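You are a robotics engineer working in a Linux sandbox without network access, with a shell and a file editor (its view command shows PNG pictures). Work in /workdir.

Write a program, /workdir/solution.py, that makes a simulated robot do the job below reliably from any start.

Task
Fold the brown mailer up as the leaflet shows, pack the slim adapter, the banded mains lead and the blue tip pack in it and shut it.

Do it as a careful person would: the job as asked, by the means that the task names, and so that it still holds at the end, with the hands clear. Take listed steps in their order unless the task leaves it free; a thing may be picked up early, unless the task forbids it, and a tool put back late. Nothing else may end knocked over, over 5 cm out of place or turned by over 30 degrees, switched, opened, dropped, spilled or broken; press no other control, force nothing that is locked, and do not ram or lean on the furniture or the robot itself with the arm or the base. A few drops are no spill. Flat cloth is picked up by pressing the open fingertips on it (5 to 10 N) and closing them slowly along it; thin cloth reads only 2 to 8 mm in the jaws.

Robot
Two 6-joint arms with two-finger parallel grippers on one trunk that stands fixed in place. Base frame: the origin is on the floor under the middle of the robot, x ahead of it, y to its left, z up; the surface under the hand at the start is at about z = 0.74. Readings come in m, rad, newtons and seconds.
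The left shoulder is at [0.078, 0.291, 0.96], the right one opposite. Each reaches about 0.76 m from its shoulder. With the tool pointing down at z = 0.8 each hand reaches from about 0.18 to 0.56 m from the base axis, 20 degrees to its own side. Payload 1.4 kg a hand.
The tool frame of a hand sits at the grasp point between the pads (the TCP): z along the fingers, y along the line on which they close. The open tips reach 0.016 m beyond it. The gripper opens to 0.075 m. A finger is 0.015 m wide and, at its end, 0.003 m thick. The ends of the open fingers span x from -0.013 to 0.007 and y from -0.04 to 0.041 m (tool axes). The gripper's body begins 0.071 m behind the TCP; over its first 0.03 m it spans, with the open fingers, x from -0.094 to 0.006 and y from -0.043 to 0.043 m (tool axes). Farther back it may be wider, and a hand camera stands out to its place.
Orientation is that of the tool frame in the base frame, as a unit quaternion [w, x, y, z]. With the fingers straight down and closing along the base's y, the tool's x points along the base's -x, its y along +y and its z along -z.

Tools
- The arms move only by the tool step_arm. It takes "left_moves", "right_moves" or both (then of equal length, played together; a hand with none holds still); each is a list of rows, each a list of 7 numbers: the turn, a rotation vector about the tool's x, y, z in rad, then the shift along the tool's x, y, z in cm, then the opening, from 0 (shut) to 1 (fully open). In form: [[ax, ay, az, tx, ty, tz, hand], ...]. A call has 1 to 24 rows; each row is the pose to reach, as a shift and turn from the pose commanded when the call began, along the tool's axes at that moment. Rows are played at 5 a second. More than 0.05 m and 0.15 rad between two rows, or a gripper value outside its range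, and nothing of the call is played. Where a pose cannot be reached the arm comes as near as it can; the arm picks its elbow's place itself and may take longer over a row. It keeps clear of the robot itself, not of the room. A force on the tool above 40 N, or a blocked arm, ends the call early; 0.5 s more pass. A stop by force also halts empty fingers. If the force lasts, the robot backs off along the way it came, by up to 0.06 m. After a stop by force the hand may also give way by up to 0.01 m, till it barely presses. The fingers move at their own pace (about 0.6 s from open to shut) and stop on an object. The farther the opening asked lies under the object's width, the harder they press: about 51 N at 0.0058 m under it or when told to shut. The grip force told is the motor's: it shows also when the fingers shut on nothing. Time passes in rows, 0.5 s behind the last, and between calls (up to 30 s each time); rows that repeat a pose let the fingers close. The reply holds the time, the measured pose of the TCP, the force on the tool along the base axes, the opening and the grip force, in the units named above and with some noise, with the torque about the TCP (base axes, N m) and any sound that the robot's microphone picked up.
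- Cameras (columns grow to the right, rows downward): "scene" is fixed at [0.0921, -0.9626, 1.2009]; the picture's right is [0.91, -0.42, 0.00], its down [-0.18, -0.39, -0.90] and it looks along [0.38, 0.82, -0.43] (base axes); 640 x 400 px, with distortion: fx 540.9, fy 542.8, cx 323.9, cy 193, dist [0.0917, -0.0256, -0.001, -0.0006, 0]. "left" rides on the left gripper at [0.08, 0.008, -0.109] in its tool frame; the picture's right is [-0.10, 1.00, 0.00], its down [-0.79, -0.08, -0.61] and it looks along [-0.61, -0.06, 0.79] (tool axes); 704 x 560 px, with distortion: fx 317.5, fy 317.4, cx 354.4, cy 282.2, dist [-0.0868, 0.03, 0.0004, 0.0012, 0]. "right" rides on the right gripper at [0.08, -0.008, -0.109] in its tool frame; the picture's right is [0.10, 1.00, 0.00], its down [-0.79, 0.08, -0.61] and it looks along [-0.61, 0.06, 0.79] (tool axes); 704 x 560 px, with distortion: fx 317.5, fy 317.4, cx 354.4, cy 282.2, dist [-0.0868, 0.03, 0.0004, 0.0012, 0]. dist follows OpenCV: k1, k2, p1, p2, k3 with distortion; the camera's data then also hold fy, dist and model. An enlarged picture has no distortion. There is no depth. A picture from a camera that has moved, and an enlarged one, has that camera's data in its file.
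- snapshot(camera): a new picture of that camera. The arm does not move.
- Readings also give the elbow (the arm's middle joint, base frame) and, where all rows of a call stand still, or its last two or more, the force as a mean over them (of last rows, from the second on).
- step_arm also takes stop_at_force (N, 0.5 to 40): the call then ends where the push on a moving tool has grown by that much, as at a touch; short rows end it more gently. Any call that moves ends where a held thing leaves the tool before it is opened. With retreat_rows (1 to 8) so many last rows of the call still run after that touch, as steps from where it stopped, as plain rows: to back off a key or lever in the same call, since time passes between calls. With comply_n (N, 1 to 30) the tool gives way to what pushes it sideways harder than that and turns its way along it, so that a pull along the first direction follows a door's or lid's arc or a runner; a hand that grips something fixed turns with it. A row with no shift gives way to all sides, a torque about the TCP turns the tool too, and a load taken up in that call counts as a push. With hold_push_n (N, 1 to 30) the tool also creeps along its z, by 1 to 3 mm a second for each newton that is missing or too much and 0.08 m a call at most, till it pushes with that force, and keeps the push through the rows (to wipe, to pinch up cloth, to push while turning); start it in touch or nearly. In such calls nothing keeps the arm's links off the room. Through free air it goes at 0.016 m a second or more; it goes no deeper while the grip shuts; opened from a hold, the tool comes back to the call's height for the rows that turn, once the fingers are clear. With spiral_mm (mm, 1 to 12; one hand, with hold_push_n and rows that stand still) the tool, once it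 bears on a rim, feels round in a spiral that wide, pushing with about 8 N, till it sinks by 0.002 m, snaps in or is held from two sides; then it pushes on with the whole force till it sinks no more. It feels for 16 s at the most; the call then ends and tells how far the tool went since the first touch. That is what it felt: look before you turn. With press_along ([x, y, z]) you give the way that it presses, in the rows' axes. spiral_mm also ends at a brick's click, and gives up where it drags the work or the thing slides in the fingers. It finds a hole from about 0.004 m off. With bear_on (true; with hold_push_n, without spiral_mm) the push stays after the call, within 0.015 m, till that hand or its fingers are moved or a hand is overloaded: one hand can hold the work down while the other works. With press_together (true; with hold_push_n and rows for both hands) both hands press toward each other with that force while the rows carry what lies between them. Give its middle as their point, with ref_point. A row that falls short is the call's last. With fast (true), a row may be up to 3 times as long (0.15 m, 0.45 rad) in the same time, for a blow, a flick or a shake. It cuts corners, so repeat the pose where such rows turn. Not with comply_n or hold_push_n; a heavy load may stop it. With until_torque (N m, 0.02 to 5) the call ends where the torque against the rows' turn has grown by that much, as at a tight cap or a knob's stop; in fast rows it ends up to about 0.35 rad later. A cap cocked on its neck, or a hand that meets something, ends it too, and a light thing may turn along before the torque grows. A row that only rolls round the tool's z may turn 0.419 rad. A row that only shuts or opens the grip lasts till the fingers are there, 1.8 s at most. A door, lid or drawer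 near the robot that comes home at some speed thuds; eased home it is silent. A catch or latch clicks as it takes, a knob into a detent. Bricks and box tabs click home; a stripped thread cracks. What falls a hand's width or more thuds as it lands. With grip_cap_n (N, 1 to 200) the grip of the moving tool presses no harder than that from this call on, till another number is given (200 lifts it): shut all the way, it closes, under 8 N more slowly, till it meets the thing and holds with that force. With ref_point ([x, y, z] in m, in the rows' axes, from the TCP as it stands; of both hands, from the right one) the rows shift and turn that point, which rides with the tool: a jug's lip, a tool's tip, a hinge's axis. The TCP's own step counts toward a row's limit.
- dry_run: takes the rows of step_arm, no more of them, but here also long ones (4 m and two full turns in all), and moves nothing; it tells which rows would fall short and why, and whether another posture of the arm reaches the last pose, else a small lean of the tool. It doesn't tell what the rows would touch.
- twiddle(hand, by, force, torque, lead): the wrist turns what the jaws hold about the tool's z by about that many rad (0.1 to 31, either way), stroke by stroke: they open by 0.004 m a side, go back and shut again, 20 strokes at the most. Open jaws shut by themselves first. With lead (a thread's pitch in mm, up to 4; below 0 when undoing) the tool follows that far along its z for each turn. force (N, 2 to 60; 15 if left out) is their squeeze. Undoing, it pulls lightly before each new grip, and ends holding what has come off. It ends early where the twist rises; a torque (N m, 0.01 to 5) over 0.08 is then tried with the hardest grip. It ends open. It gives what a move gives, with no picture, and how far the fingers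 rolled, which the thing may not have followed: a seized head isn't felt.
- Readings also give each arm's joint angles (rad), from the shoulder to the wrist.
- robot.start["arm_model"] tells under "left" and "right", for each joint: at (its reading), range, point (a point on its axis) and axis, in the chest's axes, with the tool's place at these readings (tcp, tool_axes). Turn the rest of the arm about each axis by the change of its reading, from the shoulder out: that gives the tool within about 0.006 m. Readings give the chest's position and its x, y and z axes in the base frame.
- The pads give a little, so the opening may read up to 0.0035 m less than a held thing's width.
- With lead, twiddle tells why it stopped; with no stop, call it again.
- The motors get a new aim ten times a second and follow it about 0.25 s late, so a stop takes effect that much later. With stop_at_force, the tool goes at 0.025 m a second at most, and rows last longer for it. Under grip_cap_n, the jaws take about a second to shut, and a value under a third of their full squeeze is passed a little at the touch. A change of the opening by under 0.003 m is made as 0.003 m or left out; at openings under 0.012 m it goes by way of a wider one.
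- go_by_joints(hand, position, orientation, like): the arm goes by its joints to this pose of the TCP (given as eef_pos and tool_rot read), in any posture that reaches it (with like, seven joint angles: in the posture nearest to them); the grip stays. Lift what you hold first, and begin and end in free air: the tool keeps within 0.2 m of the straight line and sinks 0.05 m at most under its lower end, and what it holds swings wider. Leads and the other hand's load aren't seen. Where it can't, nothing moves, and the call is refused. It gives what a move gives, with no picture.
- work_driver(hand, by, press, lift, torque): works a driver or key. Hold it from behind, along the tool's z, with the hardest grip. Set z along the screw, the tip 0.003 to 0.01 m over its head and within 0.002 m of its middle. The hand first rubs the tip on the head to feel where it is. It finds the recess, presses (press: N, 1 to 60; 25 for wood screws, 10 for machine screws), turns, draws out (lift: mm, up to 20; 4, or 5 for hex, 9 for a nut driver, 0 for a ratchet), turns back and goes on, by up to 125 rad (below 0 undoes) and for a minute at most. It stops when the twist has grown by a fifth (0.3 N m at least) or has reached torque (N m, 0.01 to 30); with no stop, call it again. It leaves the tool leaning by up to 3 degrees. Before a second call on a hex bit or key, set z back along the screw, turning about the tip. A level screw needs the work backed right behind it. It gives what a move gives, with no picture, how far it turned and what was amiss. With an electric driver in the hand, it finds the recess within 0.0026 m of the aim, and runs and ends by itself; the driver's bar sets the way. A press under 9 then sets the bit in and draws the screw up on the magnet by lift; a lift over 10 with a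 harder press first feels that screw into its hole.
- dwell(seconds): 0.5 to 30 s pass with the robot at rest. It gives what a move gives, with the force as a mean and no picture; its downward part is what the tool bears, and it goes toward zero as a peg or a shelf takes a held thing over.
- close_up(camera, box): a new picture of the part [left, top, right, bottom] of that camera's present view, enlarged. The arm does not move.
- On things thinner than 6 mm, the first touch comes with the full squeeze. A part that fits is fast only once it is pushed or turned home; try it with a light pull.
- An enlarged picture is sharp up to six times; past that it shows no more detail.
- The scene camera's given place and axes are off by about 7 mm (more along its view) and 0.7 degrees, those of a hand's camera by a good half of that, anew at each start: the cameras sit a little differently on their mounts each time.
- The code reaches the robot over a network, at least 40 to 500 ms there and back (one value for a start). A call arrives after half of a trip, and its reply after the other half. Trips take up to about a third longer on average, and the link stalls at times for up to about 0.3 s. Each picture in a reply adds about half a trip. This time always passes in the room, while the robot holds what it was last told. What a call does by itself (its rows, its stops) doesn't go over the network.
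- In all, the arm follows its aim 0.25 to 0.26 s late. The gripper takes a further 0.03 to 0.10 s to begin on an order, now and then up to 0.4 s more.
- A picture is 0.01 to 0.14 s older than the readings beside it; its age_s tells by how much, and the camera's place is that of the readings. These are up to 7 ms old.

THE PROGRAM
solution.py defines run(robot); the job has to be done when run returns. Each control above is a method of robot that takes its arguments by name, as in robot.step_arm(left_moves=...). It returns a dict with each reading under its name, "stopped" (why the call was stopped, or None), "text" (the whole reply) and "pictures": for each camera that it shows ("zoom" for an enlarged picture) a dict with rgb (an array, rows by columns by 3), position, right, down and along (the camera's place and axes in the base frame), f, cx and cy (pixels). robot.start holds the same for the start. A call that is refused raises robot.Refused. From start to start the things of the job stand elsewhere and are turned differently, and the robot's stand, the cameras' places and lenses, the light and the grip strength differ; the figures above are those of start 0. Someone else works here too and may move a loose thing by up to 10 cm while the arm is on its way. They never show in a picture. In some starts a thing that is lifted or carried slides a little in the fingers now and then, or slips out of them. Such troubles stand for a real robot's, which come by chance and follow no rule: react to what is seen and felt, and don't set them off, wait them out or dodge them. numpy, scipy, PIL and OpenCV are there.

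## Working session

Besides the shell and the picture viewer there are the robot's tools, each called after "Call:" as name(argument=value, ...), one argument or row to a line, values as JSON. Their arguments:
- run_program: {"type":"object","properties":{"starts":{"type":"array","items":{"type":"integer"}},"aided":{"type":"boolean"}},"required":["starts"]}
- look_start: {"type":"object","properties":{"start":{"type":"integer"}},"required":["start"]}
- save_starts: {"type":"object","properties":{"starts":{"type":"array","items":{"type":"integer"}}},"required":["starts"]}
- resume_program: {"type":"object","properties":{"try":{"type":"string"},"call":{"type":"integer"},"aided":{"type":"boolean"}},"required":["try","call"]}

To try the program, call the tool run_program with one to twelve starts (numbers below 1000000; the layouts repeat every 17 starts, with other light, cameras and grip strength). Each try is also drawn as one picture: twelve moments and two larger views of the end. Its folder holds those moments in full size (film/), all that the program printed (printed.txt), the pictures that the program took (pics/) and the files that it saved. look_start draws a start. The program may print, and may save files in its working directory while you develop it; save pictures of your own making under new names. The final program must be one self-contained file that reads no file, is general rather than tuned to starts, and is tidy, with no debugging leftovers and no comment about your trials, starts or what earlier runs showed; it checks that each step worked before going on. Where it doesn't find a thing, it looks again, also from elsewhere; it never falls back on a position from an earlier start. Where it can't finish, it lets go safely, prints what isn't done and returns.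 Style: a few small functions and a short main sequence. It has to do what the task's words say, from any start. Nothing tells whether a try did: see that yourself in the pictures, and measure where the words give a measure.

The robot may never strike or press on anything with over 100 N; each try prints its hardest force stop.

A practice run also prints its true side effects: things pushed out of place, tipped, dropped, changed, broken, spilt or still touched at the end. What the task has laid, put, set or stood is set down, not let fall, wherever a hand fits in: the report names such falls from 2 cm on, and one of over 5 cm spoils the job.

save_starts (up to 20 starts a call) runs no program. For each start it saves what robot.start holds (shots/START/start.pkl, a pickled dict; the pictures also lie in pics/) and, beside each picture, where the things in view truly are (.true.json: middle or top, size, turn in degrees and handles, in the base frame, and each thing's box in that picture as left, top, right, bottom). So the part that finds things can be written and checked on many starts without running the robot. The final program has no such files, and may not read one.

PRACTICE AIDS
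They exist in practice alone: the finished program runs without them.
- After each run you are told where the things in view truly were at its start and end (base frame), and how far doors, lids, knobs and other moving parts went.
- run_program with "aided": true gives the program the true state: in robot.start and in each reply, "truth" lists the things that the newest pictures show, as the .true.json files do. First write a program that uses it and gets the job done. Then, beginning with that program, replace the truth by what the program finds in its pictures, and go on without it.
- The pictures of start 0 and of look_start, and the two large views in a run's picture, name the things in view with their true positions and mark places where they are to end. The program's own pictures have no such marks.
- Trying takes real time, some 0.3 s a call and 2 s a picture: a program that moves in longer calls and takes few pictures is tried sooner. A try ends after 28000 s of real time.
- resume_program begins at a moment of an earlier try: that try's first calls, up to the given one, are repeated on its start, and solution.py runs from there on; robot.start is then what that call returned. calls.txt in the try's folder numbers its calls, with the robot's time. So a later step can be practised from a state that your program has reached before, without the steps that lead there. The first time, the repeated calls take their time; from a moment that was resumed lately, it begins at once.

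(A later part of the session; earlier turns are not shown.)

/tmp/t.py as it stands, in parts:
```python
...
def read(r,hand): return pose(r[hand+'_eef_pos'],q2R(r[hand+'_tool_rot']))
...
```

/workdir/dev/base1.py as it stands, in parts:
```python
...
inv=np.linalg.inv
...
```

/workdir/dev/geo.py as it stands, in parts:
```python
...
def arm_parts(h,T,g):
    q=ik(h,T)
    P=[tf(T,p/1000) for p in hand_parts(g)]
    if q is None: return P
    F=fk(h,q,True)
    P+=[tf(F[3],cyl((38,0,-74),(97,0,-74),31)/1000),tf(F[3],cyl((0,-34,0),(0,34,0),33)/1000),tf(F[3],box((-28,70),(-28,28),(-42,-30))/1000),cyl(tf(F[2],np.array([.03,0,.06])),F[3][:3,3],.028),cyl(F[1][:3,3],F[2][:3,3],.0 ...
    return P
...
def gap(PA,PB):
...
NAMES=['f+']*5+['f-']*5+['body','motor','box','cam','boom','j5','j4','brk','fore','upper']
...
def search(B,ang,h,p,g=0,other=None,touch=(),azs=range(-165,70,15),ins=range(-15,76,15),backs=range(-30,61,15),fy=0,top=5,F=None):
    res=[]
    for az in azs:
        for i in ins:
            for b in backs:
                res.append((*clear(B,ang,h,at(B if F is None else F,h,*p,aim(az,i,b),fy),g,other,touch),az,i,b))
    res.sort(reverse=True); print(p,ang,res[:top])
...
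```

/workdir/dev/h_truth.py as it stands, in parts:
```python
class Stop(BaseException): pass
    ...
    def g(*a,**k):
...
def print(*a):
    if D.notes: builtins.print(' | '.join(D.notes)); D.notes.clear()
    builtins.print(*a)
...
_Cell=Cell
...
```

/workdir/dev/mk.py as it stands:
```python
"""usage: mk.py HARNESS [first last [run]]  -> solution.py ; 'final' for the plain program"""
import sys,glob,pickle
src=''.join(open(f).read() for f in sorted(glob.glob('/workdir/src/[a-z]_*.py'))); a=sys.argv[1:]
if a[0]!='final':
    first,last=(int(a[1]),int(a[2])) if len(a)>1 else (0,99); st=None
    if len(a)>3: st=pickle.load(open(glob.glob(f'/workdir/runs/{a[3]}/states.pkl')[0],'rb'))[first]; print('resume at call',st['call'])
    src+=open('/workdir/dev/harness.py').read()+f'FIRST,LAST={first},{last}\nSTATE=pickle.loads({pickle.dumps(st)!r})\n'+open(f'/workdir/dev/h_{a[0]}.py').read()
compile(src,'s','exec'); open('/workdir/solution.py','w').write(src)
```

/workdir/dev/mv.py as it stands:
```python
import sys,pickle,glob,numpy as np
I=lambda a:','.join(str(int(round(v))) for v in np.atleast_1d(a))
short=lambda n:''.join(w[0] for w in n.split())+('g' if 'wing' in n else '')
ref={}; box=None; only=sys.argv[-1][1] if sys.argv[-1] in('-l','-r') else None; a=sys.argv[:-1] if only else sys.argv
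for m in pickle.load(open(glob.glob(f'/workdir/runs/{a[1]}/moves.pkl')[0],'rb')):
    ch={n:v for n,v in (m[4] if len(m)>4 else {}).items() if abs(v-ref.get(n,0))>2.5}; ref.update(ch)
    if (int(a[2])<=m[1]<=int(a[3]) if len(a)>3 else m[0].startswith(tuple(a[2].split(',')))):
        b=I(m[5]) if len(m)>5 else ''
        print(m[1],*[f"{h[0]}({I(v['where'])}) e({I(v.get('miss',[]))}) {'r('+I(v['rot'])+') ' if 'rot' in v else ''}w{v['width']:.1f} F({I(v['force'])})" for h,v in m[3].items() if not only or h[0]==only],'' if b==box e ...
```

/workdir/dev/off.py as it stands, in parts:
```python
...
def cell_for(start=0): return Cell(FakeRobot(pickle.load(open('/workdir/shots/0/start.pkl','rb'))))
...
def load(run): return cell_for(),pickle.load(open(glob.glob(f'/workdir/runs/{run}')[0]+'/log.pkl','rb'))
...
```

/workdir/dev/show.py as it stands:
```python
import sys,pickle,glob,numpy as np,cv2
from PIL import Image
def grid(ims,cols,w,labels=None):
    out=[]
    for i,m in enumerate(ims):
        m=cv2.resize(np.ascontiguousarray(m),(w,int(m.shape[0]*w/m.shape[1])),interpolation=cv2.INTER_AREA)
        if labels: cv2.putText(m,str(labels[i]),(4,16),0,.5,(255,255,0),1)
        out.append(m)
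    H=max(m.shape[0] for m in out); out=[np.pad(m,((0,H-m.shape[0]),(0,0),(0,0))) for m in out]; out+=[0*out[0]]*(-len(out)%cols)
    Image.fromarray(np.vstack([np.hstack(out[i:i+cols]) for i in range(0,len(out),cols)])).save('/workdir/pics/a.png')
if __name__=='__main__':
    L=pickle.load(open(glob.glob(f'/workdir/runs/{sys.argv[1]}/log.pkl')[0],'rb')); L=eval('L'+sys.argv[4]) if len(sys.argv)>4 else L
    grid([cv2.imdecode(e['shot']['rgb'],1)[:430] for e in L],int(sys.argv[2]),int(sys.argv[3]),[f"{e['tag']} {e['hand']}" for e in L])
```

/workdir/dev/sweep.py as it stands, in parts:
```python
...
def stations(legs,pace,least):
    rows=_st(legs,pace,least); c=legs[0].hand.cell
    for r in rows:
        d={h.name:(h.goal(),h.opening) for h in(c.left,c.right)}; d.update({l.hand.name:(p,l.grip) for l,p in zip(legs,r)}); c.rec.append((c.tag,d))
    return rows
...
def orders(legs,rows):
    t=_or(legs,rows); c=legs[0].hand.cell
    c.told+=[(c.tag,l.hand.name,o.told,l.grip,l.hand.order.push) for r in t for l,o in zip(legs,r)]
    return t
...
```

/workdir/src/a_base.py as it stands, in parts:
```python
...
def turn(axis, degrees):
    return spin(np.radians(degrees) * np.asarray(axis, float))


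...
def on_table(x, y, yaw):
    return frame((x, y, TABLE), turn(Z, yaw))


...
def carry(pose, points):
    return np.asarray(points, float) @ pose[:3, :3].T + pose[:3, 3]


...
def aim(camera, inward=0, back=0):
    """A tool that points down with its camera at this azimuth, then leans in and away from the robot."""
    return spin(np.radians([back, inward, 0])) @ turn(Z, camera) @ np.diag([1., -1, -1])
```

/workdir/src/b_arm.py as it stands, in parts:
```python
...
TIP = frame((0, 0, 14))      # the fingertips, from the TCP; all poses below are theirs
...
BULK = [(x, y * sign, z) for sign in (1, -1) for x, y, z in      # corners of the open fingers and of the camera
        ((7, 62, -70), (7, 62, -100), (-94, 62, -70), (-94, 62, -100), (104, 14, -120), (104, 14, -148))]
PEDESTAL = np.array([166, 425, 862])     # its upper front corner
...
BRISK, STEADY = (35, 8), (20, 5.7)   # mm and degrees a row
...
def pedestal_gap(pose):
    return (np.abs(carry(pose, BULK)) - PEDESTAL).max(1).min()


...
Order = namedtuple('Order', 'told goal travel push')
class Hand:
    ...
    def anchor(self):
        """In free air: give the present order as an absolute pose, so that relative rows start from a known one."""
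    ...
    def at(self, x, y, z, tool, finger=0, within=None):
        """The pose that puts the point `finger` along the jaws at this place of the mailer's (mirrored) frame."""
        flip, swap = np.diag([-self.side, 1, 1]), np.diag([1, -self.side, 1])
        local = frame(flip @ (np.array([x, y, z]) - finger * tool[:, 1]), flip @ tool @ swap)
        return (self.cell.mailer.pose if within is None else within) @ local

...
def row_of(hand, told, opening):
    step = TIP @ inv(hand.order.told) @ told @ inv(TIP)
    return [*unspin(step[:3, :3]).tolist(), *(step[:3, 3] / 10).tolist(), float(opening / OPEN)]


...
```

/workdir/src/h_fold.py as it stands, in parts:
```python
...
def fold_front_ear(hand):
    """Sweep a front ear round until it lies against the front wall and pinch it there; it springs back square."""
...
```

```bash
cd /workdir/dev; python3 mv.py 095_start2 398 421 -r; echo; python3 mv.py 095_start10 164 172;  python3 mv.py 095_start10 176 182 -l; echo; python3 mv.py 095_start10 214 245; grep -n "^ *22[01]\b" ../runs/095_start10/calls.txt | cut -c1-300; cat sweep.py
```

```text
399 r(162,-35,201) e(2,-3,1) r(0,2,1) w74.6 F(-3,-2,-2) [0,-2,0]
400 r(297,-50,126) e(5,-1,-4) r(-1,1,0) w74.6 F(4,2,0) 
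401 r(512,7,104) e(4,0,-7) r(0,1,0) w67.7 F(-4,3,0) 
403 r(512,7,38) e(3,0,-8) r(0,1,0) w67.7 F(1,0,2) 
405 r(512,6,5) e() w67.7 F(-1,1,2) 
406 r(512,6,5) e(0,0,0) r(0,0,0) w67.7 F(-1,1,2) 
407 r(510,3,6) e(-2,-3,1) r(-1,0,0) w74.2 F(-1,0,4) 
408 r(524,5,128) e(2,4,1) r(1,0,0) w74.6 F(0,-1,-2) 
409 r(161,-32,201) e(-1,0,1) r(0,0,1) w74.6 F(-4,-4,-2) 
410 r(293,-57,129) e(2,-7,-1) r(-1,0,0) w74.6 F(2,2,0) 
411 r(512,7,112) e(3,-2,1) r(0,0,0) w68.6 F(-3,2,0) 
413 r(512,7,46) e(2,-1,0) r(0,0,0) w68.6 F(1,0,2) 
415 r(512,8,7) e(3,-1,1) r(0,0,0) w68.6 F(1,0,2) 
417 r(512,8,6) e(2,-1,0) r(0,0,0) w39.3 F(0,-1,5) 
418 r(513,11,38) e(4,2,2) r(1,-1,0) w39.3 F(-1,0,-3) 
419 r(52,-17,64) e(2,-2,-5) r(0,0,0) w39.3 F(0,0,2) 
420 r(52,-19,9) e(2,-4,1) r(0,0,0) w39.3 F(-1,-1,6) 
421 r(50,-17,6) e(0,-2,-2) r(0,0,0) w46.2 F(0,0,3) [2,-2,0]

164 l(36,16,6) e(1,-1,5) r(-1,0,0) w0.0 F(0,1,6) [1,-1,0]
165 l(38,16,5) e(3,-1,4) r(0,-1,0) w0.0 F(-1,4,25) 
166 r(48,-105,18) e(5,-4,-3) r(-1,-1,0) w75.0 F(0,0,2) 
167 r(46,-106,9) e(3,-4,10) r(-2,0,0) w74.8 F(-1,-4,12) 
168 r(45,-107,10) e(2,-6,-1) r(-2,0,1) w75.0 F(0,0,-4) 
169 r(49,-92,12) e() w75.0 F(0,1,0) [0,0,0]
170 l(34,17,7) e(0,0,0) r(0,0,0) w0.0 F(-2,0,0) r(48,-93,12) e(0,0,0) r(0,0,0) w75.0 F(0,1,-1) 
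171 l(29,18,11) e(-5,0,4) r(0,1,0) w19.8 F(1,-2,2) r(48,-93,12) e(0,0,0) r(0,0,0) w75.0 F(0,0,0) [-1,0,0]
172 l(48,21,125) e(-4,3,2) r(1,1,0) w19.9 F(0,0,-1) 
180 l(42,15,79) e(-1,-4,-1) r(-1,0,0) w0.0 F(-4,1,1) [1,0,0]
181 l(37,8,18) e(2,-9,-4) r(-2,0,0) w0.0 F(1,1,2) 
182 l(35,15,6) e(0,-2,5) r(-1,0,0) w0.0 F(0,2,7) 

214 r(45,-12,50) e(2,-9,-4) r(-2,0,1) w75.0 F(1,3,-1) [0,1,0] f115 rfe-36 lfe-36
215 l(37,16,4) e(2,-1,3) r(0,0,0) w0.0 F(-1,2,26) r(39,-76,122) e(-5,2,3) r(0,1,0) w75.0 F(1,-1,-3)  f85
216 l(35,16,6) e(0,-1,5) r(-1,0,0) w0.0 F(-2,2,7) 
217 l(33,24,104) e(-2,7,3) r(1,1,0) w0.0 F(0,-1,-2) 
218 l(175,-50,202) e(2,1,3) r(0,0,0) w74.4 F(3,-1,1) r(188,-33,199) e(0,2,-1) r(0,0,0) w75.0 F(1,0,-3) 
221 l(38,-52,73) e() w0.0 F(0,0,2) r(140,-117,74) e() w0.0 F(0,0,2) [0,0,0]
222 l(40,-48,73) e(-1,1,53) r(-1,0,0) w0.0 F(-2,0,-1) r(137,-116,75) e(-3,2,1) r(0,1,0) w0.0 F(0,-1,2) 
223 l(39,-49,73) e(-1,1,53) r(-1,0,0) w19.9 F(-1,0,1) r(136,-115,76) e(-4,2,1) r(0,1,1) w19.9 F(0,0,2) 
224 l(45,-40,130) e(-4,12,54) r(1,0,0) w19.9 F(-1,-1,-2) 
225 r(154,-121,121) e(-4,2,-3) r(0,2,2) w19.9 F(-2,0,-2) 
226 l(172,-44,255) e(-1,8,55) r(0,0,0) w74.8 F(-1,-1,-2) r(184,-34,193) e(-4,3,-7) r(0,1,2) w74.5 F(-4,-2,-2) 
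227 l(171,-44,255) e(-1,8,55) r(0,0,0) w74.8 F(0,-1,-3) r(184,-35,193) e(-4,2,-7) r(0,1,1) w74.5 F(-3,-2,-2) 
231 l(41,-56,99) e() w0.0 F(0,0,2) r(140,-118,69) e() w0.0 F(0,0,2) 
232 l(41,-48,99) e(0,1,79) r(-1,0,0) w0.0 F(-3,1,-1) r(139,-116,69) e(-1,1,0) r(0,0,0) w0.0 F(-1,0,2) 
233 l(40,-48,99) e(0,2,79) r(-1,0,0) w19.9 F(-2,1,0) r(138,-117,69) e(-2,0,0) r(0,0,0) w19.9 F(-1,0,2) 
234 l(45,-41,141) e(-4,11,82) r(1,1,0) w19.9 F(-1,0,-2) 
235 r(156,-120,123) e(-2,2,-2) r(0,1,1) w19.9 F(-1,1,-3) 
236 l(173,-38,281) e(0,14,81) r(0,0,0) w74.5 F(0,-1,-2) r(188,-34,197) e(0,2,-3) r(0,1,2) w74.7 F(-4,-3,-3) 
237 l(172,-39,281) e(0,13,81) r(0,0,0) w74.5 F(-1,0,-2) r(188,-35,197) e(0,2,-3) r(0,1,1) w74.7 F(-2,-2,-2) 
241 l(39,-51,99) e(1,0,79) r(-2,0,0) w0.0 F(0,-1,1) r(147,-118,21) e(8,-5,-3) r(-9,-2,-1) w0.0 F(-1,0,2) [-1,0,0]
242 l(36,-46,100) e(-4,10,79) r(0,1,0) w0.0 F(4,-1,-1) 
243 l(37,-52,81) e(-3,3,80) r(-1,0,0) w0.0 F(1,0,1) 
244 l(51,-56,62) e(11,-1,61) r(0,-3,0) w0.0 F(0,0,2) 
245 r(146,-96,21) e(5,-12,-3) r(-3,-1,1) w0.0 F(-2,-2,2) [-2,1,0] rfe-24
220:220 329.4 s snapshot
221:221 333.1 s step_arm
"""offline: play the choreography on a perfect robot, check joints / gaps / leaflet"""
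import sys,glob,numpy as np
import geo, base1
src=''.join(open(f'/workdir/src/{f}.py').read() for f in ['a_base','b_arm','c_card','h_fold','i_lid'])
exec(src); FLEX=0*FLEX; BACKLASH=0*BACKLASH
def Q(R): q=Rotation.from_matrix(R).as_quat(); return [q[3],*q[:3]]
class Cell:
    def __init__(s,x0,y0,yaw=-90):
        s.mailer=Mailer(); s.attempt=0; s.station=s.mailer.pose=on_table(x0,y0,yaw); s.reply={'pictures':{n:dict(right=X,down=Y,along=Z,position=X) for n in ('left','right')}}; s.rec=[]; s.told=[]; s.tag=''; s.calls=0; s.rows=0
        for n,sg in(('left',1),('right',-1)): s.put(n,frame((300,150*sg,1000),DOWN))
        s.hands=s.left,s.right=Hand(s,'left'),Hand(s,'right')
    def put(s,n,T): T=T@inv(TIP); s.reply.update({n+'_eef_pos':T[:3,3]/1000,n+'_tool_rot':Q(T[:3,:3]),n+'_gripper_width':.003})
    def call(s,name,**k): s.calls+=1; s.rows+=max(len(v) for v in k.values() if isinstance(v,list)); return dict(stopped=None,text='')
_move,_st=move,stations
def stations(legs,pace,least):
    rows=_st(legs,pace,least); c=legs[0].hand.cell
    for r in rows:
        d={h.name:(h.goal(),h.opening) for h in(c.left,c.right)}; d.update({l.hand.name:(p,l.grip) for l,p in zip(legs,r)}); c.rec.append((c.tag,d))
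    return rows
_or=orders
def orders(legs,rows):
    t=_or(legs,rows); c=legs[0].hand.cell
    c.told+=[(c.tag,l.hand.name,o.told,l.grip,l.hand.order.push) for r in t for l,o in zip(legs,r)]
    return t
def move(*legs,**k):
    _move(*legs,**k)
    for l in legs: l.hand.cell.put(l.hand.name,l.hand.goal())
def look(c,e=(),hands=()): rest(*(hands or c.hands)); c.mailer.angles.update(e)
def play(c):
    L,R=c.left,c.right
    def S(f,*a,r=True):
        c.tag=f.__name__+':'+''.join(h.name[0] for h in a if isinstance(h,Hand)); f(*a)
        if r: c.tag+='>rest'; rest(L,R)
    S(rest,L,R)
    for h in(R,L): S(prise_flap,h); S(prise_back_ear,h)
    S(prise_front,R); c.mailer.angles['front']=12; S(raise_front,R); c.mailer.angles['front']=42; S(raise_front,R)
    for h in(R,L): S(fold_front_ear,h)
    S(right_front,R)
    for h in(R,L): S(fold_back_ear,h)
    c.mailer.angles['front']=87; S(fold_side,R); c.mailer.angles['back']=50; S(raise_back,L); c.mailer.angles['right outer wall']=90; S(fold_side,L); c.mailer.angles['tuck']=34
    S(bend_wings,L,R); S(crease_wings,L,R); S(bend_tuck,R); S(lower_lid,R); c.mailer.angles.update(lid=38,tuck=64); S(lower_lid,R); S(press_lid,R)
def M(T): T=T@inv(TIP); T=T.copy(); T[:3,3]/=1000; return T
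def leaf(x,y): return [np.array([[x+dx,y+dy,.74+dz] for dx,dz in((0,0),(.14,.265),(.18,0)) for dy in(0,-.4)])]
if __name__=='__main__':
  for x0,y0 in eval(sys.argv[1]):
    c=Cell(x0,y0)
    try: play(c)
    except Trouble as e: print('TROUBLE',c.tag,e)
    print('==',x0,y0,'calls',c.calls,'rows',c.rows); out={}
    for tag,d in c.rec:
        A={h:geo.arm_parts(h,M(T),g/75) for h,(T,g) in d.items()}; o=out.setdefault(tag,dict(m=(9,''),arm=1,plate=1,leaf=1))
        for h in d:
            q=base1.ik(h,M(d[h][0])); q=LOW if q is None else q; mm=np.minimum(q-LOW,HIGH-q); o['m']=min(o['m'],(base1.margin(h,M(d[h][0])),h[0]+str(mm.argmin()+1))); o['plate']=min(o['plate'],geo.gap(A[h][:-1],geo.PLATE)[0])
        o['arm']=min(o['arm'],geo.gap(A['left'],A['right'])[0]); lf=geo.gap(A['right'],leaf(.453,-.149))
        if lf[0]<o['leaf']: o['leaf'],o['lp']=lf[0],' '+geo.NAMES[lf[1]]+str((1000*M(d['right'][0])[:3,3]).round())
    for tag,h,T,g,_ in c.told:
        d=geo.gap(geo.arm_parts(h,M(T),g/75)[:-1],geo.PLATE); o=out[tag]; o['told']=min(o.get('told',(1,)),(d[0],h[0],geo.NAMES[d[1]]))
    for t,o in out.items():
        s=(f" m{o['m'][0]:.2f}{o['m'][1]}" if o['m'][0]<.2 else '')+''.join(f" {k}{o[k]*1000:.0f}" for k,l in(('arm',.035),('plate',.04),('leaf',.025)) if o[k]<l)
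        if o['told'][0]<.035: s+=f" told{o['told'][0]*1000:.0f}{o['told'][1:]}"
        if o['leaf']<.025: s+=o['lp']
        if s: print('  ',t,s)
```

```bash
cd /workdir/dev; cat geo.py | head -50; grep -h "meet the robot" ../runs/*/printed.txt | cut -c1-220 | head -20; python3 sweep.py "[(355,80),(365,80),(385,0)]"
```

```text
from base1 import *
from scipy.spatial import ConvexHull, cKDTree
def box(x,y,z): return np.array([[a,b,c] for a in x for b in y for c in z],float)
def cyl(a,b,r,n=12):
    a=np.array(a,float);b=np.array(b,float); d=(b-a)/np.linalg.norm(b-a); u=np.cross(d,[.3,.5,.8]); u/=np.linalg.norm(u); v=np.cross(d,u)
    c=[r*(np.cos(t)*u+np.sin(t)*v) for t in np.arange(n)*2*np.pi/n]; return np.vstack([a+c,b+c])
def finger(s,w):
    def sl(z,x0,t): return [[6.5,0,z],[6.5,t,z],[x0,0,z],[x0,min(t,4),z],[max(x0,-20),t,z]]
    L=[sl(15,-6,2),sl(-13,-30,6.5),sl(-37,-50,15),sl(-55,-80,22),sl(-58,-97,22),sl(-72,-97,23)]
    return [np.array(a+b,float)*[1,s,1]+[0,s*w,0] for a,b in zip(L[:-1],L[1:])]
def hand_parts(g):
    w=37.5*g
    return finger(1,w)+finger(-1,w)+[box((-94,6),(-43,43),(-101,-71)),cyl((-44,0,-100),(-44,0,-197),29),box((-90,-70),(-14,14),(-130,-100)),box((78,102),(-13,13),(-132,-108)),cyl((-20,0,-135),(85,0,-120),6,6)]
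def tf(T,P): return P@T[:3,:3].T+T[:3,3]
def arm_parts(h,T,g):
    q=ik(h,T)
    P=[tf(T,p/1000) for p in hand_parts(g)]
    if q is None: return P
    F=fk(h,q,True)
    P+=[tf(F[3],cyl((38,0,-74),(97,0,-74),31)/1000),tf(F[3],cyl((0,-34,0),(0,34,0),33)/1000),tf(F[3],box((-28,70),(-28,28),(-42,-30))/1000),cyl(tf(F[2],np.array([.03,0,.06])),F[3][:3,3],.028),cyl(F[1][:3,3],F[2][:3,3],.035)]
    return P
def cloud(parts,d=.005):
    out=[]
    for P in parts:
        H=ConvexHull(P,qhull_options='QJ')
        for a,b,c in P[H.simplices]:
            n=int(max(np.linalg.norm(b-a),np.linalg.norm(c-a),np.linalg.norm(c-b))/d)+1
            i,j=np.meshgrid(np.arange(n+1),np.arange(n+1)); k=i+j<=n
            out.append(a+i[k,None]/n*(b-a)+j[k,None]/n*(c-a))
    X=np.vstack(out); _,i=np.unique(np.round(X/d*1.5),axis=0,return_index=True); return X[i]
def gjk(P,Q):
    """distance of two convex hulls (Gilbert / Frank-Wolfe with line search)"""
    x=P.mean(0)-Q.mean(0); lo=0
    for _ in range(60):
        s=P[np.argmin(P@x)]-Q[np.argmax(Q@x)]; n=np.linalg.norm(x)
        if n<1e-4: return 0.
        lo=max(lo,s@x/n)
        if n-lo<3e-4: break
        d=s-x; x=x+np.clip(-(x@d)/(d@d),0,1)*d
    return max(lo,n-.002) if lo>0 else max(0,n-.002)
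def gap(PA,PB):
    c=[]
    for i,P in enumerate(PA):
        for j,Q in enumerate(PB):
            c.append((np.linalg.norm(np.maximum(0,np.maximum(P.min(0)-Q.max(0),Q.min(0)-P.max(0)))),i,j))
    best=(9,0,0)
    for b,i,j in sorted(c):
        if b>=best[0]: break
        best=min(best,(gjk(PA[i],PB[j]),i,j))
    return best
0 0 right hand would fall short: row 16, 17, 18, 19, 20, 21, 22, 23, 24 (row 16: the arm would meet the robot's body; short by 0.007 m and 0.0 rad; no clear posture reaches the last pose from here)
0 15 right hand would fall short: row 14, 15, 16, 17, 18, 19, 20, 21, 22, 23, 24 (row 14: the arm would meet the robot's body; short by 0.012 m and 0.0 rad; no clear posture reaches the last pose from here)
0 30 right hand would fall short: row 11, 12, 13, 14, 15, 16, 17, 18, 19, 20, 21, 22, 23, 24 (row 11: the arm would meet the robot's body; short by 0.009 m and 0.0 rad; no clear posture reaches the last pose from here)
-90 0 right hand would fall short: row 20, 21, 22, 23, 24 (row 20: the arm would meet the robot's body; short by 0.012 m and 0.0 rad; no clear posture reaches the last pose from here)
-90 20 right hand would fall short: row 6, 7, 8, 9, 10, 11, 12, 13, 14, 15, 16, 17, 18, 19, 20, 21, 22, 23, 24 (row 6: the arm would meet the robot's body; short by 0.007 m and 0.0 rad; no clear posture reaches the last 
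-45 0 right hand would fall short: row 17, 18, 19, 20, 21, 22, 23, 24 (row 17: the arm would meet the robot's body; short by 0.005 m and 0.0 rad; no clear posture reaches the last pose from here)
   NOTE 1 ["right hand out of reach, approached as far as the arm can: row 19 (row 19: the arm would meet the robot's body; short by 0.008 m and 0.07 rad)"]
   NOTE 3 ["right hand out of reach, approached as far as the arm can: row 5 (row 5: the arm would meet the robot's body; short by 0.005 m and 0.0 rad)"]
   NOTE 31 ["right hand out of reach, approached as far as the arm can: row 1 (row 1: the arm would meet the robot's body; short by 0.007 m and 0.035 rad)"]
   NOTE 61 ["right hand out of reach, approached as far as the arm can: row 3 (row 3: the arm would meet the robot's body; short by 0.035 m and 0.122 rad)"]
   NOTE 62 ["right hand out of reach, approached as far as the arm can: row 1 (row 1: the arm would meet the robot's body; short by 0.006 m and 0.035 rad)"]
   NOTE 211 ["right hand out of reach, approached as far as the arm can: row 1 (row 1: the arm would meet the robot's body; short by 0.013 m and 0.035 rad)"]
right hand out of reach, approached as far as the arm can: row 1 (row 1: the arm would meet the robot's body; short by 0.004 m and 0.0 rad)
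left hand would fall short: row 20, 21, 22, 23, 24 (row 20: the arm would meet the robot's body; short by 0.012 m and 0.0 rad; no clear posture reaches the last pose from here; it does with the tool turned by [0.0, 0.524
  SHORT 8.raise_front:r 168 right hand out of reach, approached as far as the arm can: row 3 (row 3: the arm would meet the robot's body; short by 0.01 m and 0.0 rad)
  SHORT 16.right_front:r 270 right hand out of reach, approached as far as the arm can: row 15 (row 15: the arm would meet the robot's body; short by 0.015 m and 0.0 rad)
  SHORT 8.fold_front_ear:r 221 right hand out of reach, approached as far as the arm can: row 13 (row 13: the arm would meet the robot's body; short by 0.004 m and 0.0 rad)
  SHORT 8.fold_front_ear:r 231 right hand out of reach, approached as far as the arm can: row 14 (row 14: the arm would meet the robot's body; short by 0.024 m and 0.052 rad)
== 355 80 calls 331 rows 1760
   rest:lr  m0.16r4
   prise_front:r  told32('r', 'f+')
   raise_front:r  arm26 plate37 told34('r', 'f+')
   fold_front_ear:r  arm34 plate37 told29('l', 'cam')
   fold_front_ear:l  m0.16l3 arm31 plate28 told30('l', 'body')
   fold_back_ear:r  leaf15 body[436. -80. 746.]
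   fold_side:r  arm14 plate39 told23('l', 'cam')
   raise_back:l  told23('l', 'cam')
   raise_back:l>rest  told17('l', 'cam')
   fold_side:l  arm21 plate28 told28('r', 'cam')
   bend_wings:lr  m0.04l6 plate39 told33('l', 'cam')
   crease_wings:lr  m0.19l6
== 365 80 calls 331 rows 1760
   rest:lr  m0.16r4
   raise_front:r  arm26
   fold_front_ear:r  arm34
   fold_front_ear:l  m0.20l3 arm33 plate36
   fold_back_ear:r  leaf8 body[446. -80. 746.]
   fold_side:r  arm15 told23('l', 'cam')
   raise_back:l  told23('l', 'cam')
   raise_back:l>rest  told16('l', 'cam')
   fold_side:l  arm23 plate38 told28('r', 'cam')
   bend_wings:lr  m0.06l6
   crease_wings:lr  m0.20l6
== 385 0 calls 331 rows 1772
   rest:lr  m0.20l4
   prise_back_ear:r  leaf0 f-[ 469. -129.  773.]
   raise_front:r  arm26
   fold_front_ear:r  arm34
   fold_front_ear:l  arm34
   fold_back_ear:r  leaf0 f+[ 466. -178.  779.]
   fold_side:r  arm10 leaf10 told26('l', 'cam') body[484. -99. 840.]
   raise_back:l  told27('l', 'cam')
   raise_back:l>rest  told34('l', 'cam')
   fold_side:l  arm19 told27('r', 'cam')
```

```bash
cd /workdir/dev; grep -n PLATE geo.py; cat > t37.py <<'E'
exec(open('off.py').read())
import geo
def M(T): T=T@inv(TIP); T=T.copy(); T[:3,3]/=1000; return T
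S=pickle.load(open('/workdir/runs/095_start10/states.pkl','rb'))[8]; c=cell_for()
for h in c.hands: vars(h).update(S['hands'][h.name]); h.order=Order(*h.order); print(h.errors[:12]*np.r_[[1]*3,[57]*9])
c.mailer.pose,c.mailer.angles,c.station=S['pose'],S['angles'],S['station']
def move(*legs,pace=STEADY,least=1,**k):
    pace = (pace, STEADY[1]) if np.isscalar(pace) else pace
    for i,row in enumerate(orders(legs,stations(legs,pace,least))):
        o=row[0]; g=geo.gap(geo.arm_parts('right',M(o.told),0)[:-1],geo.PLATE); B=carry(o.told,BULK)
        print(i+1,o.told[:3,3],o.told[:3,2],round(pedestal_gap(o.told),1),B[(np.abs(B)-PEDESTAL).max(1).argmin()],round(1000*g[0]),geo.NAMES[g[1]])
    sys.exit()
fold_front_ear(c.right)
E
python3 t37.py
```

```text
52:PLATE=[box((-.2,.166),(-.42,.42),(.78,.86))]
97:        d=gap(A[h][:-1],PLATE); s+=f" plate {d[0]*1000:.0f}" if d[0]<.03 else ''
119:    out+=[(min(p[:,2].min() for i,p in enumerate(A) if i not in(0,5))-.74,'table'),(gap(A[:-1],PLATE)[0]-.005,'plate')]
[-1.9497  2.3264 -0.7116 -0.0713 -0.9587 -0.023   0.3986  0.1725 -0.9207 -3.3214 -0.5562 -1.0845]
[ 1.95   -2.3266  0.6392  0.1545 -1.2583 -0.0731 -1.2865  0.0871  0.3666 -1.6857 -0.7304  5.5876]
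1 [309.6641 -94.8951 942.8334] [ 0.1163  0.159  -0.9804] 145.9 [ 311.9301 -166.9377 1002.8145] 164 f+
2 [306.5974 -92.5985 932.7359] [ 0.1377  0.162  -0.9771] 144.2 [ 268.2819  -48.7583 1006.2408] 157 f+
3 [302.3518 -89.6732 922.8971] [ 0.1704  0.1763 -0.9695] 131.9 [255.0883 -50.6843 993.8833] 149 f+
4 [296.5689 -84.7371 913.3756] [ 0.1915  0.204  -0.9601] 120.2 [241.6616 -52.4593 982.1966] 141 f+
5 [289.0192 -77.9158 904.0042] [ 0.1992  0.2439 -0.9491] 109.1 [227.9404 -54.11   971.0539] 131 f+
6 [279.4689 -69.3612 894.7352] [ 0.192   0.2944 -0.9362] 98.4 [213.9012 -55.6834 960.3613] 119 cam
7 [272.3784 -63.5123 885.2927] [ 0.1944  0.3305 -0.9236] 86.0 [202.7965 -59.1483 948.0009] 105 cam
8 [265.8841 -58.287  875.8608] [ 0.1962  0.3634 -0.9108] 73.1 [193.3711 -63.2935 935.1043] 94 cam
9 [259.2872 -53.02   866.4905] [ 0.1933  0.3961 -0.8976] 60.1 [185.1866 -67.6455 922.0621] 84 cam
10 [252.5857 -47.7226 857.1809] [ 0.1859  0.4282 -0.8844] 46.9 [178.2691 -72.0449 908.9348] 76 cam
11 [245.7797 -42.4053 847.9303] [ 0.1741  0.459  -0.8712] 33.8 [172.6226 -76.3305 895.7856] 68 body
12 [238.1544 -38.1392 835.6362] [ 0.153   0.4806 -0.8635] 18.4 [167.7707 -81.0202 880.3615] 55 body
13 [236.1878 -41.6607 804.2449] [ 0.1264  0.4592 -0.8793] 1.1 [167.0853 -82.8995 852.3823] 39 body
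14 [236.119  -42.3752 780.5867] [ 0.0801  0.4567 -0.886 ] 1.1 [167.1196 -96.6616 859.2319] 39 body
15 [236.0648 -43.0698 756.9212] [ 0.0288  0.4541 -0.8905] 1.5 [167.5202   6.929  858.8122] 43 body
```

```bash
cd /workdir/dev; python3 - <<'E'
s=open('sweep.py').read()
s=s.replace("        d=geo.gap(geo.arm_parts(h,M(T),g/75)[:-1],geo.PLATE); o=out[tag]; o['told']=min(o.get('told',(1,)),(d[0],h[0],geo.NAMES[d[1]]))",
"        d=geo.gap(geo.arm_parts(h,M(T),g/75)[:-1],geo.PLATE); o=out[tag]; o['told']=min(o.get('told',(1,)),(d[0],h[0],geo.NAMES[d[1]])); o['ped']=min(o.get('ped',(99,)),(round(pedestal_gap(T)),h[0],*(carry(inv(c.station),T[:3,3])).round().astype(int).tolist()))")
s=s.replace("        if o['leaf']<.025: s+=o['lp']","        if o['ped'][0]<16: s+=f\" PED{o['ped']}\"\n        if o['leaf']<.025: s+=o['lp']")
open('sweep.py','w').write(s)
E
python3 sweep.py "[(355,80),(365,80)]" | grep "PED\|=="
```

```text
== 355 80 calls 331 rows 1760
   prise_front:r  told32('r', 'f+') PED(5, 'r', 93, -127, -41)
   raise_front:r  arm26 plate37 told34('r', 'f+') PED(3, 'r', 44, -109, -11)
   fold_front_ear:r  arm34 plate37 told29('l', 'cam') PED(1, 'r', 138, -117, 42)
   fold_front_ear:l  m0.16l3 arm31 plate28 told30('l', 'body') PED(1, 'l', -136, -114, 22)
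   right_front:r  PED(2, 'r', 63, -101, 42)
   fold_side:r  arm14 plate39 told23('l', 'cam') PED(1, 'l', -118, -28, 1)
   raise_back:l  told23('l', 'cam') PED(2, 'l', -121, -27, 2)
   raise_back:l>rest  told17('l', 'cam') PED(2, 'l', -132, -46, 32)
   fold_side:l  arm21 plate28 told28('r', 'cam') PED(1, 'r', 135, -22, -13)
== 365 80 calls 331 rows 1760
   prise_front:r  PED(14, 'r', 93, -128, -42)
   raise_front:r  arm26 PED(13, 'r', 44, -109, -11)
   fold_front_ear:r  arm34 PED(4, 'r', 138, -118, 19)
   fold_front_ear:l  m0.20l3 arm33 plate36 PED(6, 'l', -135, -115, 22)
   right_front:r  PED(12, 'r', 63, -102, 42)
   fold_side:r  arm15 told23('l', 'cam') PED(1, 'l', -115, -40, -6)
   raise_back:l  told23('l', 'cam') PED(2, 'l', -124, -36, -3)
   raise_back:l>rest  told16('l', 'cam') PED(2, 'l', -135, -57, 26)
   fold_side:l  arm23 plate38 told28('r', 'cam') PED(1, 'r', 142, -33, -21)
```

```bash
cd /workdir; cat > dev/h_ped.py <<'E'
import re
def run(robot):
    c=_Cell(robot); h=c.right; c.mailer.pose=on_table(365,80,-90); h.anchor()
    for name,tool,x,zs in (('ear',aim(0,28,10),140,(10,24,45,65)),('ear0',aim(0,28,0),140,(10,24,45,65)),('raise',aim(0,22,8),44,(-11,10,40)),('right',aim(0,25,15),62,(30,50,70)),('pr',aim(0,8,0),93,(-40,-10,20)),
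        ('hold',aim(-90,0,44),110,(-20,0,20,40,60)),('hold30',aim(-90,0,30),110,(-20,0,20)),('fork',turn(Y,40)@aim(-90,0,22),130,(-10,20,45)),('p15',aim(-90,0,15),300,(-20,0,20))):
        out=[]
        for z in zs:
            y=60
            while pedestal_gap(h.at(x,y,z,tool))>22 and y>-220: y-=1
            P=[h.at(x,y-1.5*k,z,tool) for k in range(24)]
            try: t=robot.dry_run(right_moves=[row_of(h,p,0) for p in P])['text']
            except robot.Refused as e: out.append(str(e)[:40]); continue
            m=re.search(r'\(row (\d+): ([^;]*)',t)
            out.append((z,None) if not m else (z,int(y-1.5*(int(m[1])-1)),round(pedestal_gap(P[int(m[1])-1]),1),'' if 'body' in m[2] else m[2]))
        builtins.print(name,*out)
E
python3 dev/mk.py ped
```

```text
(no output)
```

Call:
run_program(
  starts=[10],
  aided=true,
)

```text
start 10: the program crashed; ended at 0 s after 0 calls; force stops 0; side effects: none; picture: runs/096_start10/film.png
truly, at the start (base frame, m): brown mailer middle [0.269, 0.052, 0.741], turned -103.0 degrees; slim adapter middle [0.318, 0.469, 0.753], turned 101.0 degrees; brown mailer inside top [0.273, 0.051, 0.743], turned -103.0 degrees; banded mains lead middle [0.508, 0.243, 0.749], turned 123.0 degrees; blue tip pack middle [0.32, -0.291, 0.749], turned 89.0 degrees; brown mailer left inner wall middle [0.317, 0.258, 0.741], turned to 0.0 degrees (shut 90.0, open 0.0); brown mailer right outer wall middle [0.238, -0.082, 0.741], turned to 0.0 degrees (shut 90.0, open 0.0); brown mailer left wall top middle [0.309, 0.222, 0.741], turned to 0.0 degrees (shut 90.0, open 0.0); brown mailer right back ear middle [0.334, -0.095, 0.741], turned to 0.0 degrees (shut 90.0, open 0.0); brown mailer right wall top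 middle [0.23, -0.119, 0.741], turned to 0.0 degrees (shut 90.0, open 0.0); brown mailer left outer wall middle [0.3, 0.186, 0.741], turned to 0.0 degrees (shut 90.0, open 0.0); brown mailer back wall middle [0.365, 0.03, 0.741], turned to -0.0 degrees (shut 90.0, open 0.0); brown mailer right inner wall middle [0.221, -0.154, 0.741], turned to 0.0 degrees (shut 90.0, open 0.0); brown mailer right front ear middle [0.146, -0.052, 0.741], turned to -0.0 degrees (shut 90.0, open 0.0); brown mailer left front ear middle [0.204, 0.199, 0.741], turned to -0.0 degrees (shut 90.0, open 0.0); brown mailer front wall middle [0.174, 0.074, 0.741], turned to 0.0 degrees (shut 90.0, open 0.0)
truly, at the end (base frame, m): brown mailer middle [0.269, 0.052, 0.741], turned -103.0 degrees; slim adapter middle [0.318, 0.469, 0.753], turned 101.0 degrees; brown mailer inside top [0.273, 0.051, 0.743], turned -103.0 degrees; banded mains lead middle [0.508, 0.243, 0.749], turned 123.0 degrees; blue tip pack middle [0.32, -0.291, 0.749], turned 89.0 degrees; brown mailer left inner wall middle [0.317, 0.258, 0.741], turned to 0.0 degrees (shut 90.0, open 0.0); brown mailer right outer wall middle [0.238, -0.082, 0.741], turned to 0.0 degrees (shut 90.0, open 0.0); brown mailer left wall top middle [0.309, 0.222, 0.741], turned to 0.0 degrees (shut 90.0, open 0.0); brown mailer right back ear middle [0.334, -0.095, 0.741], turned to 0.0 degrees (shut 90.0, open 0.0); brown mailer right wall top middle [0.23, -0.119, 0.741], turned to 0.0 degrees (shut 90.0, open 0.0); brown mailer left outer wall middle [0.3, 0.186, 0.741], turned to 0.0 degrees (shut 90.0, open 0.0); brown mailer back wall middle [0.365, 0.03, 0.741], turned to -0.0 degrees (shut 90.0, open 0.0); brown mailer right inner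 wall middle [0.221, -0.154, 0.741], turned to 0.0 degrees (shut 90.0, open 0.0); brown mailer right front ear middle [0.146, -0.052, 0.741], turned to -0.0 degrees (shut 90.0, open 0.0); brown mailer left front ear middle [0.204, 0.199, 0.741], turned to -0.0 degrees (shut 90.0, open 0.0); brown mailer front wall middle [0.174, 0.074, 0.741], turned to 0.0 degrees (shut 90.0, open 0.0)
truly, parts that move: brown mailer left inner wall turns from 90 (shut) to 0 (open) degrees: 0 at the start, 0 to 0 on the way, 0 at the end; brown mailer right outer wall turns from 90 (shut) to 0 (open) degrees: 0 at the start, 0 to 0 on the way, 0 at the end; brown mailer left wall top turns from 90 (shut) to 0 (open) degrees: 0 at the start, 0 to 0 on the way, 0 at the end; brown mailer right back ear turns from 90 (shut) to 0 (open) degrees: 0 at the start, 0 to 0 on the way, 0 at the end; brown mailer right wall top turns from 90 (shut) to 0 (open) degrees: 0 at the start, 0 to 0 on the way, 0 at the end; brown mailer left outer wall turns from 90 (shut) to 0 (open) degrees: 0 at the start, 0 to 0 on the way, 0 at the end; brown mailer back wall turns from 90 (shut) to 0 (open) degrees: -0 at the start, -0 to -0 on the way, -0 at the end; brown mailer right inner wall turns from 90 (shut) to 0 (open) degrees: 0 at the start, 0 to 0 on the way, 0 at the end
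Traceback (most recent call last):
  File "solution.py", line 1697, in run
    c=_Cell(robot); h=c.right; c.mailer.pose=on_table(365,80,-90); h.anchor()
      ^^^^^
NameError: name '_Cell' is not defined. Did you mean: 'Cell'?
```

```bash
cd /workdir; sed -i 's/_Cell(robot)/Cell(robot)/; s/^import re/import re\nD.notes=[]/; s/builtins.print/print/' dev/h_ped.py; python3 dev/mk.py ped
```

```text
(no output)
```

Call:
run_program(
  starts=[10],
  aided=true,
)

```text
start 10: the program ran to its end; ended at 3 s after 32 calls; force stops 0; side effects: none; picture: runs/097_start10/film.png
truly, at the start (base frame, m): brown mailer middle [0.269, 0.052, 0.741], turned -103.0 degrees; slim adapter middle [0.318, 0.469, 0.753], turned 101.0 degrees; brown mailer inside top [0.273, 0.051, 0.743], turned -103.0 degrees; banded mains lead middle [0.508, 0.243, 0.749], turned 123.0 degrees; blue tip pack middle [0.32, -0.291, 0.749], turned 89.0 degrees; brown mailer left inner wall middle [0.317, 0.258, 0.741], turned to 0.0 degrees (shut 90.0, open 0.0); brown mailer right outer wall middle [0.238, -0.082, 0.741], turned to 0.0 degrees (shut 90.0, open 0.0); brown mailer left wall top middle [0.309, 0.222, 0.741], turned to 0.0 degrees (shut 90.0, open 0.0); brown mailer right back ear middle [0.334, -0.095, 0.741], turned to 0.0 degrees (shut 90.0, open 0.0); brown mailer right wall top middle [0.23, -0.119, 0.741], turned to 0.0 degrees (shut 90.0, open 0.0); brown mailer left outer wall middle [0.3, 0.186, 0.741], turned to 0.0 degrees (shut 90.0, open 0.0); brown mailer back wall middle [0.365, 0.03, 0.741], turned to -0.0 degrees (shut 90.0, open 0.0); brown mailer right inner wall middle [0.221, -0.154, 0.741], turned to 0.0 degrees (shut 90.0,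 open 0.0); brown mailer right front ear middle [0.146, -0.052, 0.741], turned to -0.0 degrees (shut 90.0, open 0.0); brown mailer left front ear middle [0.204, 0.199, 0.741], turned to -0.0 degrees (shut 90.0, open 0.0); brown mailer front wall middle [0.174, 0.074, 0.741], turned to 0.0 degrees (shut 90.0, open 0.0)
truly, at the end (base frame, m): brown mailer middle [0.269, 0.052, 0.741], turned -103.0 degrees; slim adapter middle [0.318, 0.469, 0.753], turned 101.0 degrees; brown mailer inside top [0.273, 0.051, 0.743], turned -103.0 degrees; banded mains lead middle [0.508, 0.243, 0.749], turned 123.0 degrees; blue tip pack middle [0.32, -0.291, 0.749], turned 89.0 degrees; brown mailer left inner wall middle [0.317, 0.258, 0.741], turned to 0.0 degrees (shut 90.0, open 0.0); brown mailer right outer wall middle [0.238, -0.082, 0.741], turned to 0.0 degrees (shut 90.0, open 0.0); brown mailer left wall top middle [0.309, 0.222, 0.741], turned to 0.0 degrees (shut 90.0, open 0.0); brown mailer right back ear middle [0.334, -0.095, 0.741], turned to 0.0 degrees (shut 90.0, open 0.0); brown mailer right wall top middle [0.23, -0.119, 0.741], turned to 0.0 degrees (shut 90.0, open 0.0); brown mailer left outer wall middle [0.3, 0.186, 0.741], turned to 0.0 degrees (shut 90.0, open 0.0); brown mailer back wall middle [0.365, 0.03, 0.741], turned to -0.0 degrees (shut 90.0, open 0.0); brown mailer right inner wall middle [0.221, -0.154, 0.741], turned to 0.0 degrees (shut 90.0, open 0.0); brown mailer right front ear middle [0.146, -0.052, 0.741], turned to -0.0 degrees (shut 90.0, open 0.0); brown mailer left front ear middle [0.204, 0.199, 0.741], turned to -0.0 degrees (shut 90.0, open 0.0); brown mailer front wall middle [0.174, 0.074, 0.741], turned to 0.0 degrees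 (shut 90.0, open 0.0)
truly, parts that move: brown mailer left inner wall turns from 90 (shut) to 0 (open) degrees: 0 at the start, 0 to 0 on the way, 0 at the end; brown mailer right outer wall turns from 90 (shut) to 0 (open) degrees: 0 at the start, 0 to 0 on the way, 0 at the end; brown mailer left wall top turns from 90 (shut) to 0 (open) degrees: 0 at the start, 0 to 0 on the way, 0 at the end; brown mailer right back ear turns from 90 (shut) to 0 (open) degrees: 0 at the start, 0 to 0 on the way, 0 at the end; brown mailer right wall top turns from 90 (shut) to 0 (open) degrees: 0 at the start, 0 to 0 on the way, 0 at the end; brown mailer left outer wall turns from 90 (shut) to 0 (open) degrees: 0 at the start, 0 to 0 on the way, 0 at the end; brown mailer back wall turns from 90 (shut) to 0 (open) degrees: -0 at the start, -0 to -0 on the way, -0 at the end; brown mailer right inner wall turns from 90 (shut) to 0 (open) degrees: 0 at the start, 0 to 0 on the way, 0 at the end
ear (10, -124, np.float64(-3.0), '') (24, -127, np.float64(-5.5), '') (45, -128, np.float64(-3.8), '') (65, -131, np.float64(-5.0), '')
ear0 (10, -142, np.float64(-5.0), '') (24, -142, np.float64(-5.0), '') (45, -142, np.float64(-5.0), '') (65, -145, np.float64(1.5), '')
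raise (-11, -128, np.float64(-7.0), '') (10, -128, np.float64(-4.3), '') (40, -131, np.float64(-3.2), '')
right (30, -120, np.float64(-5.6), '') (50, -123, np.float64(-3.1), '') (70, -126, np.float64(-4.1), '')
pr (-40, -142, np.float64(-5.0), '') (-10, -142, np.float64(-5.0), '') (20, -142, np.float64(-5.0), '')
hold (-20, None) (0, None) (20, None) (40, None) (60, None)
hold30 (-20, None) (0, -47, np.float64(-12.6), '') (20, None)
fork (-10, -59, np.float64(-11.9), '') (20, -59, np.float64(-11.9), '') (45, -59, np.float64(-10.7), '')
p15 (-20, -70, np.float64(-10.3), '') (0, -70, np.float64(-6.0), '') (20, None)
```

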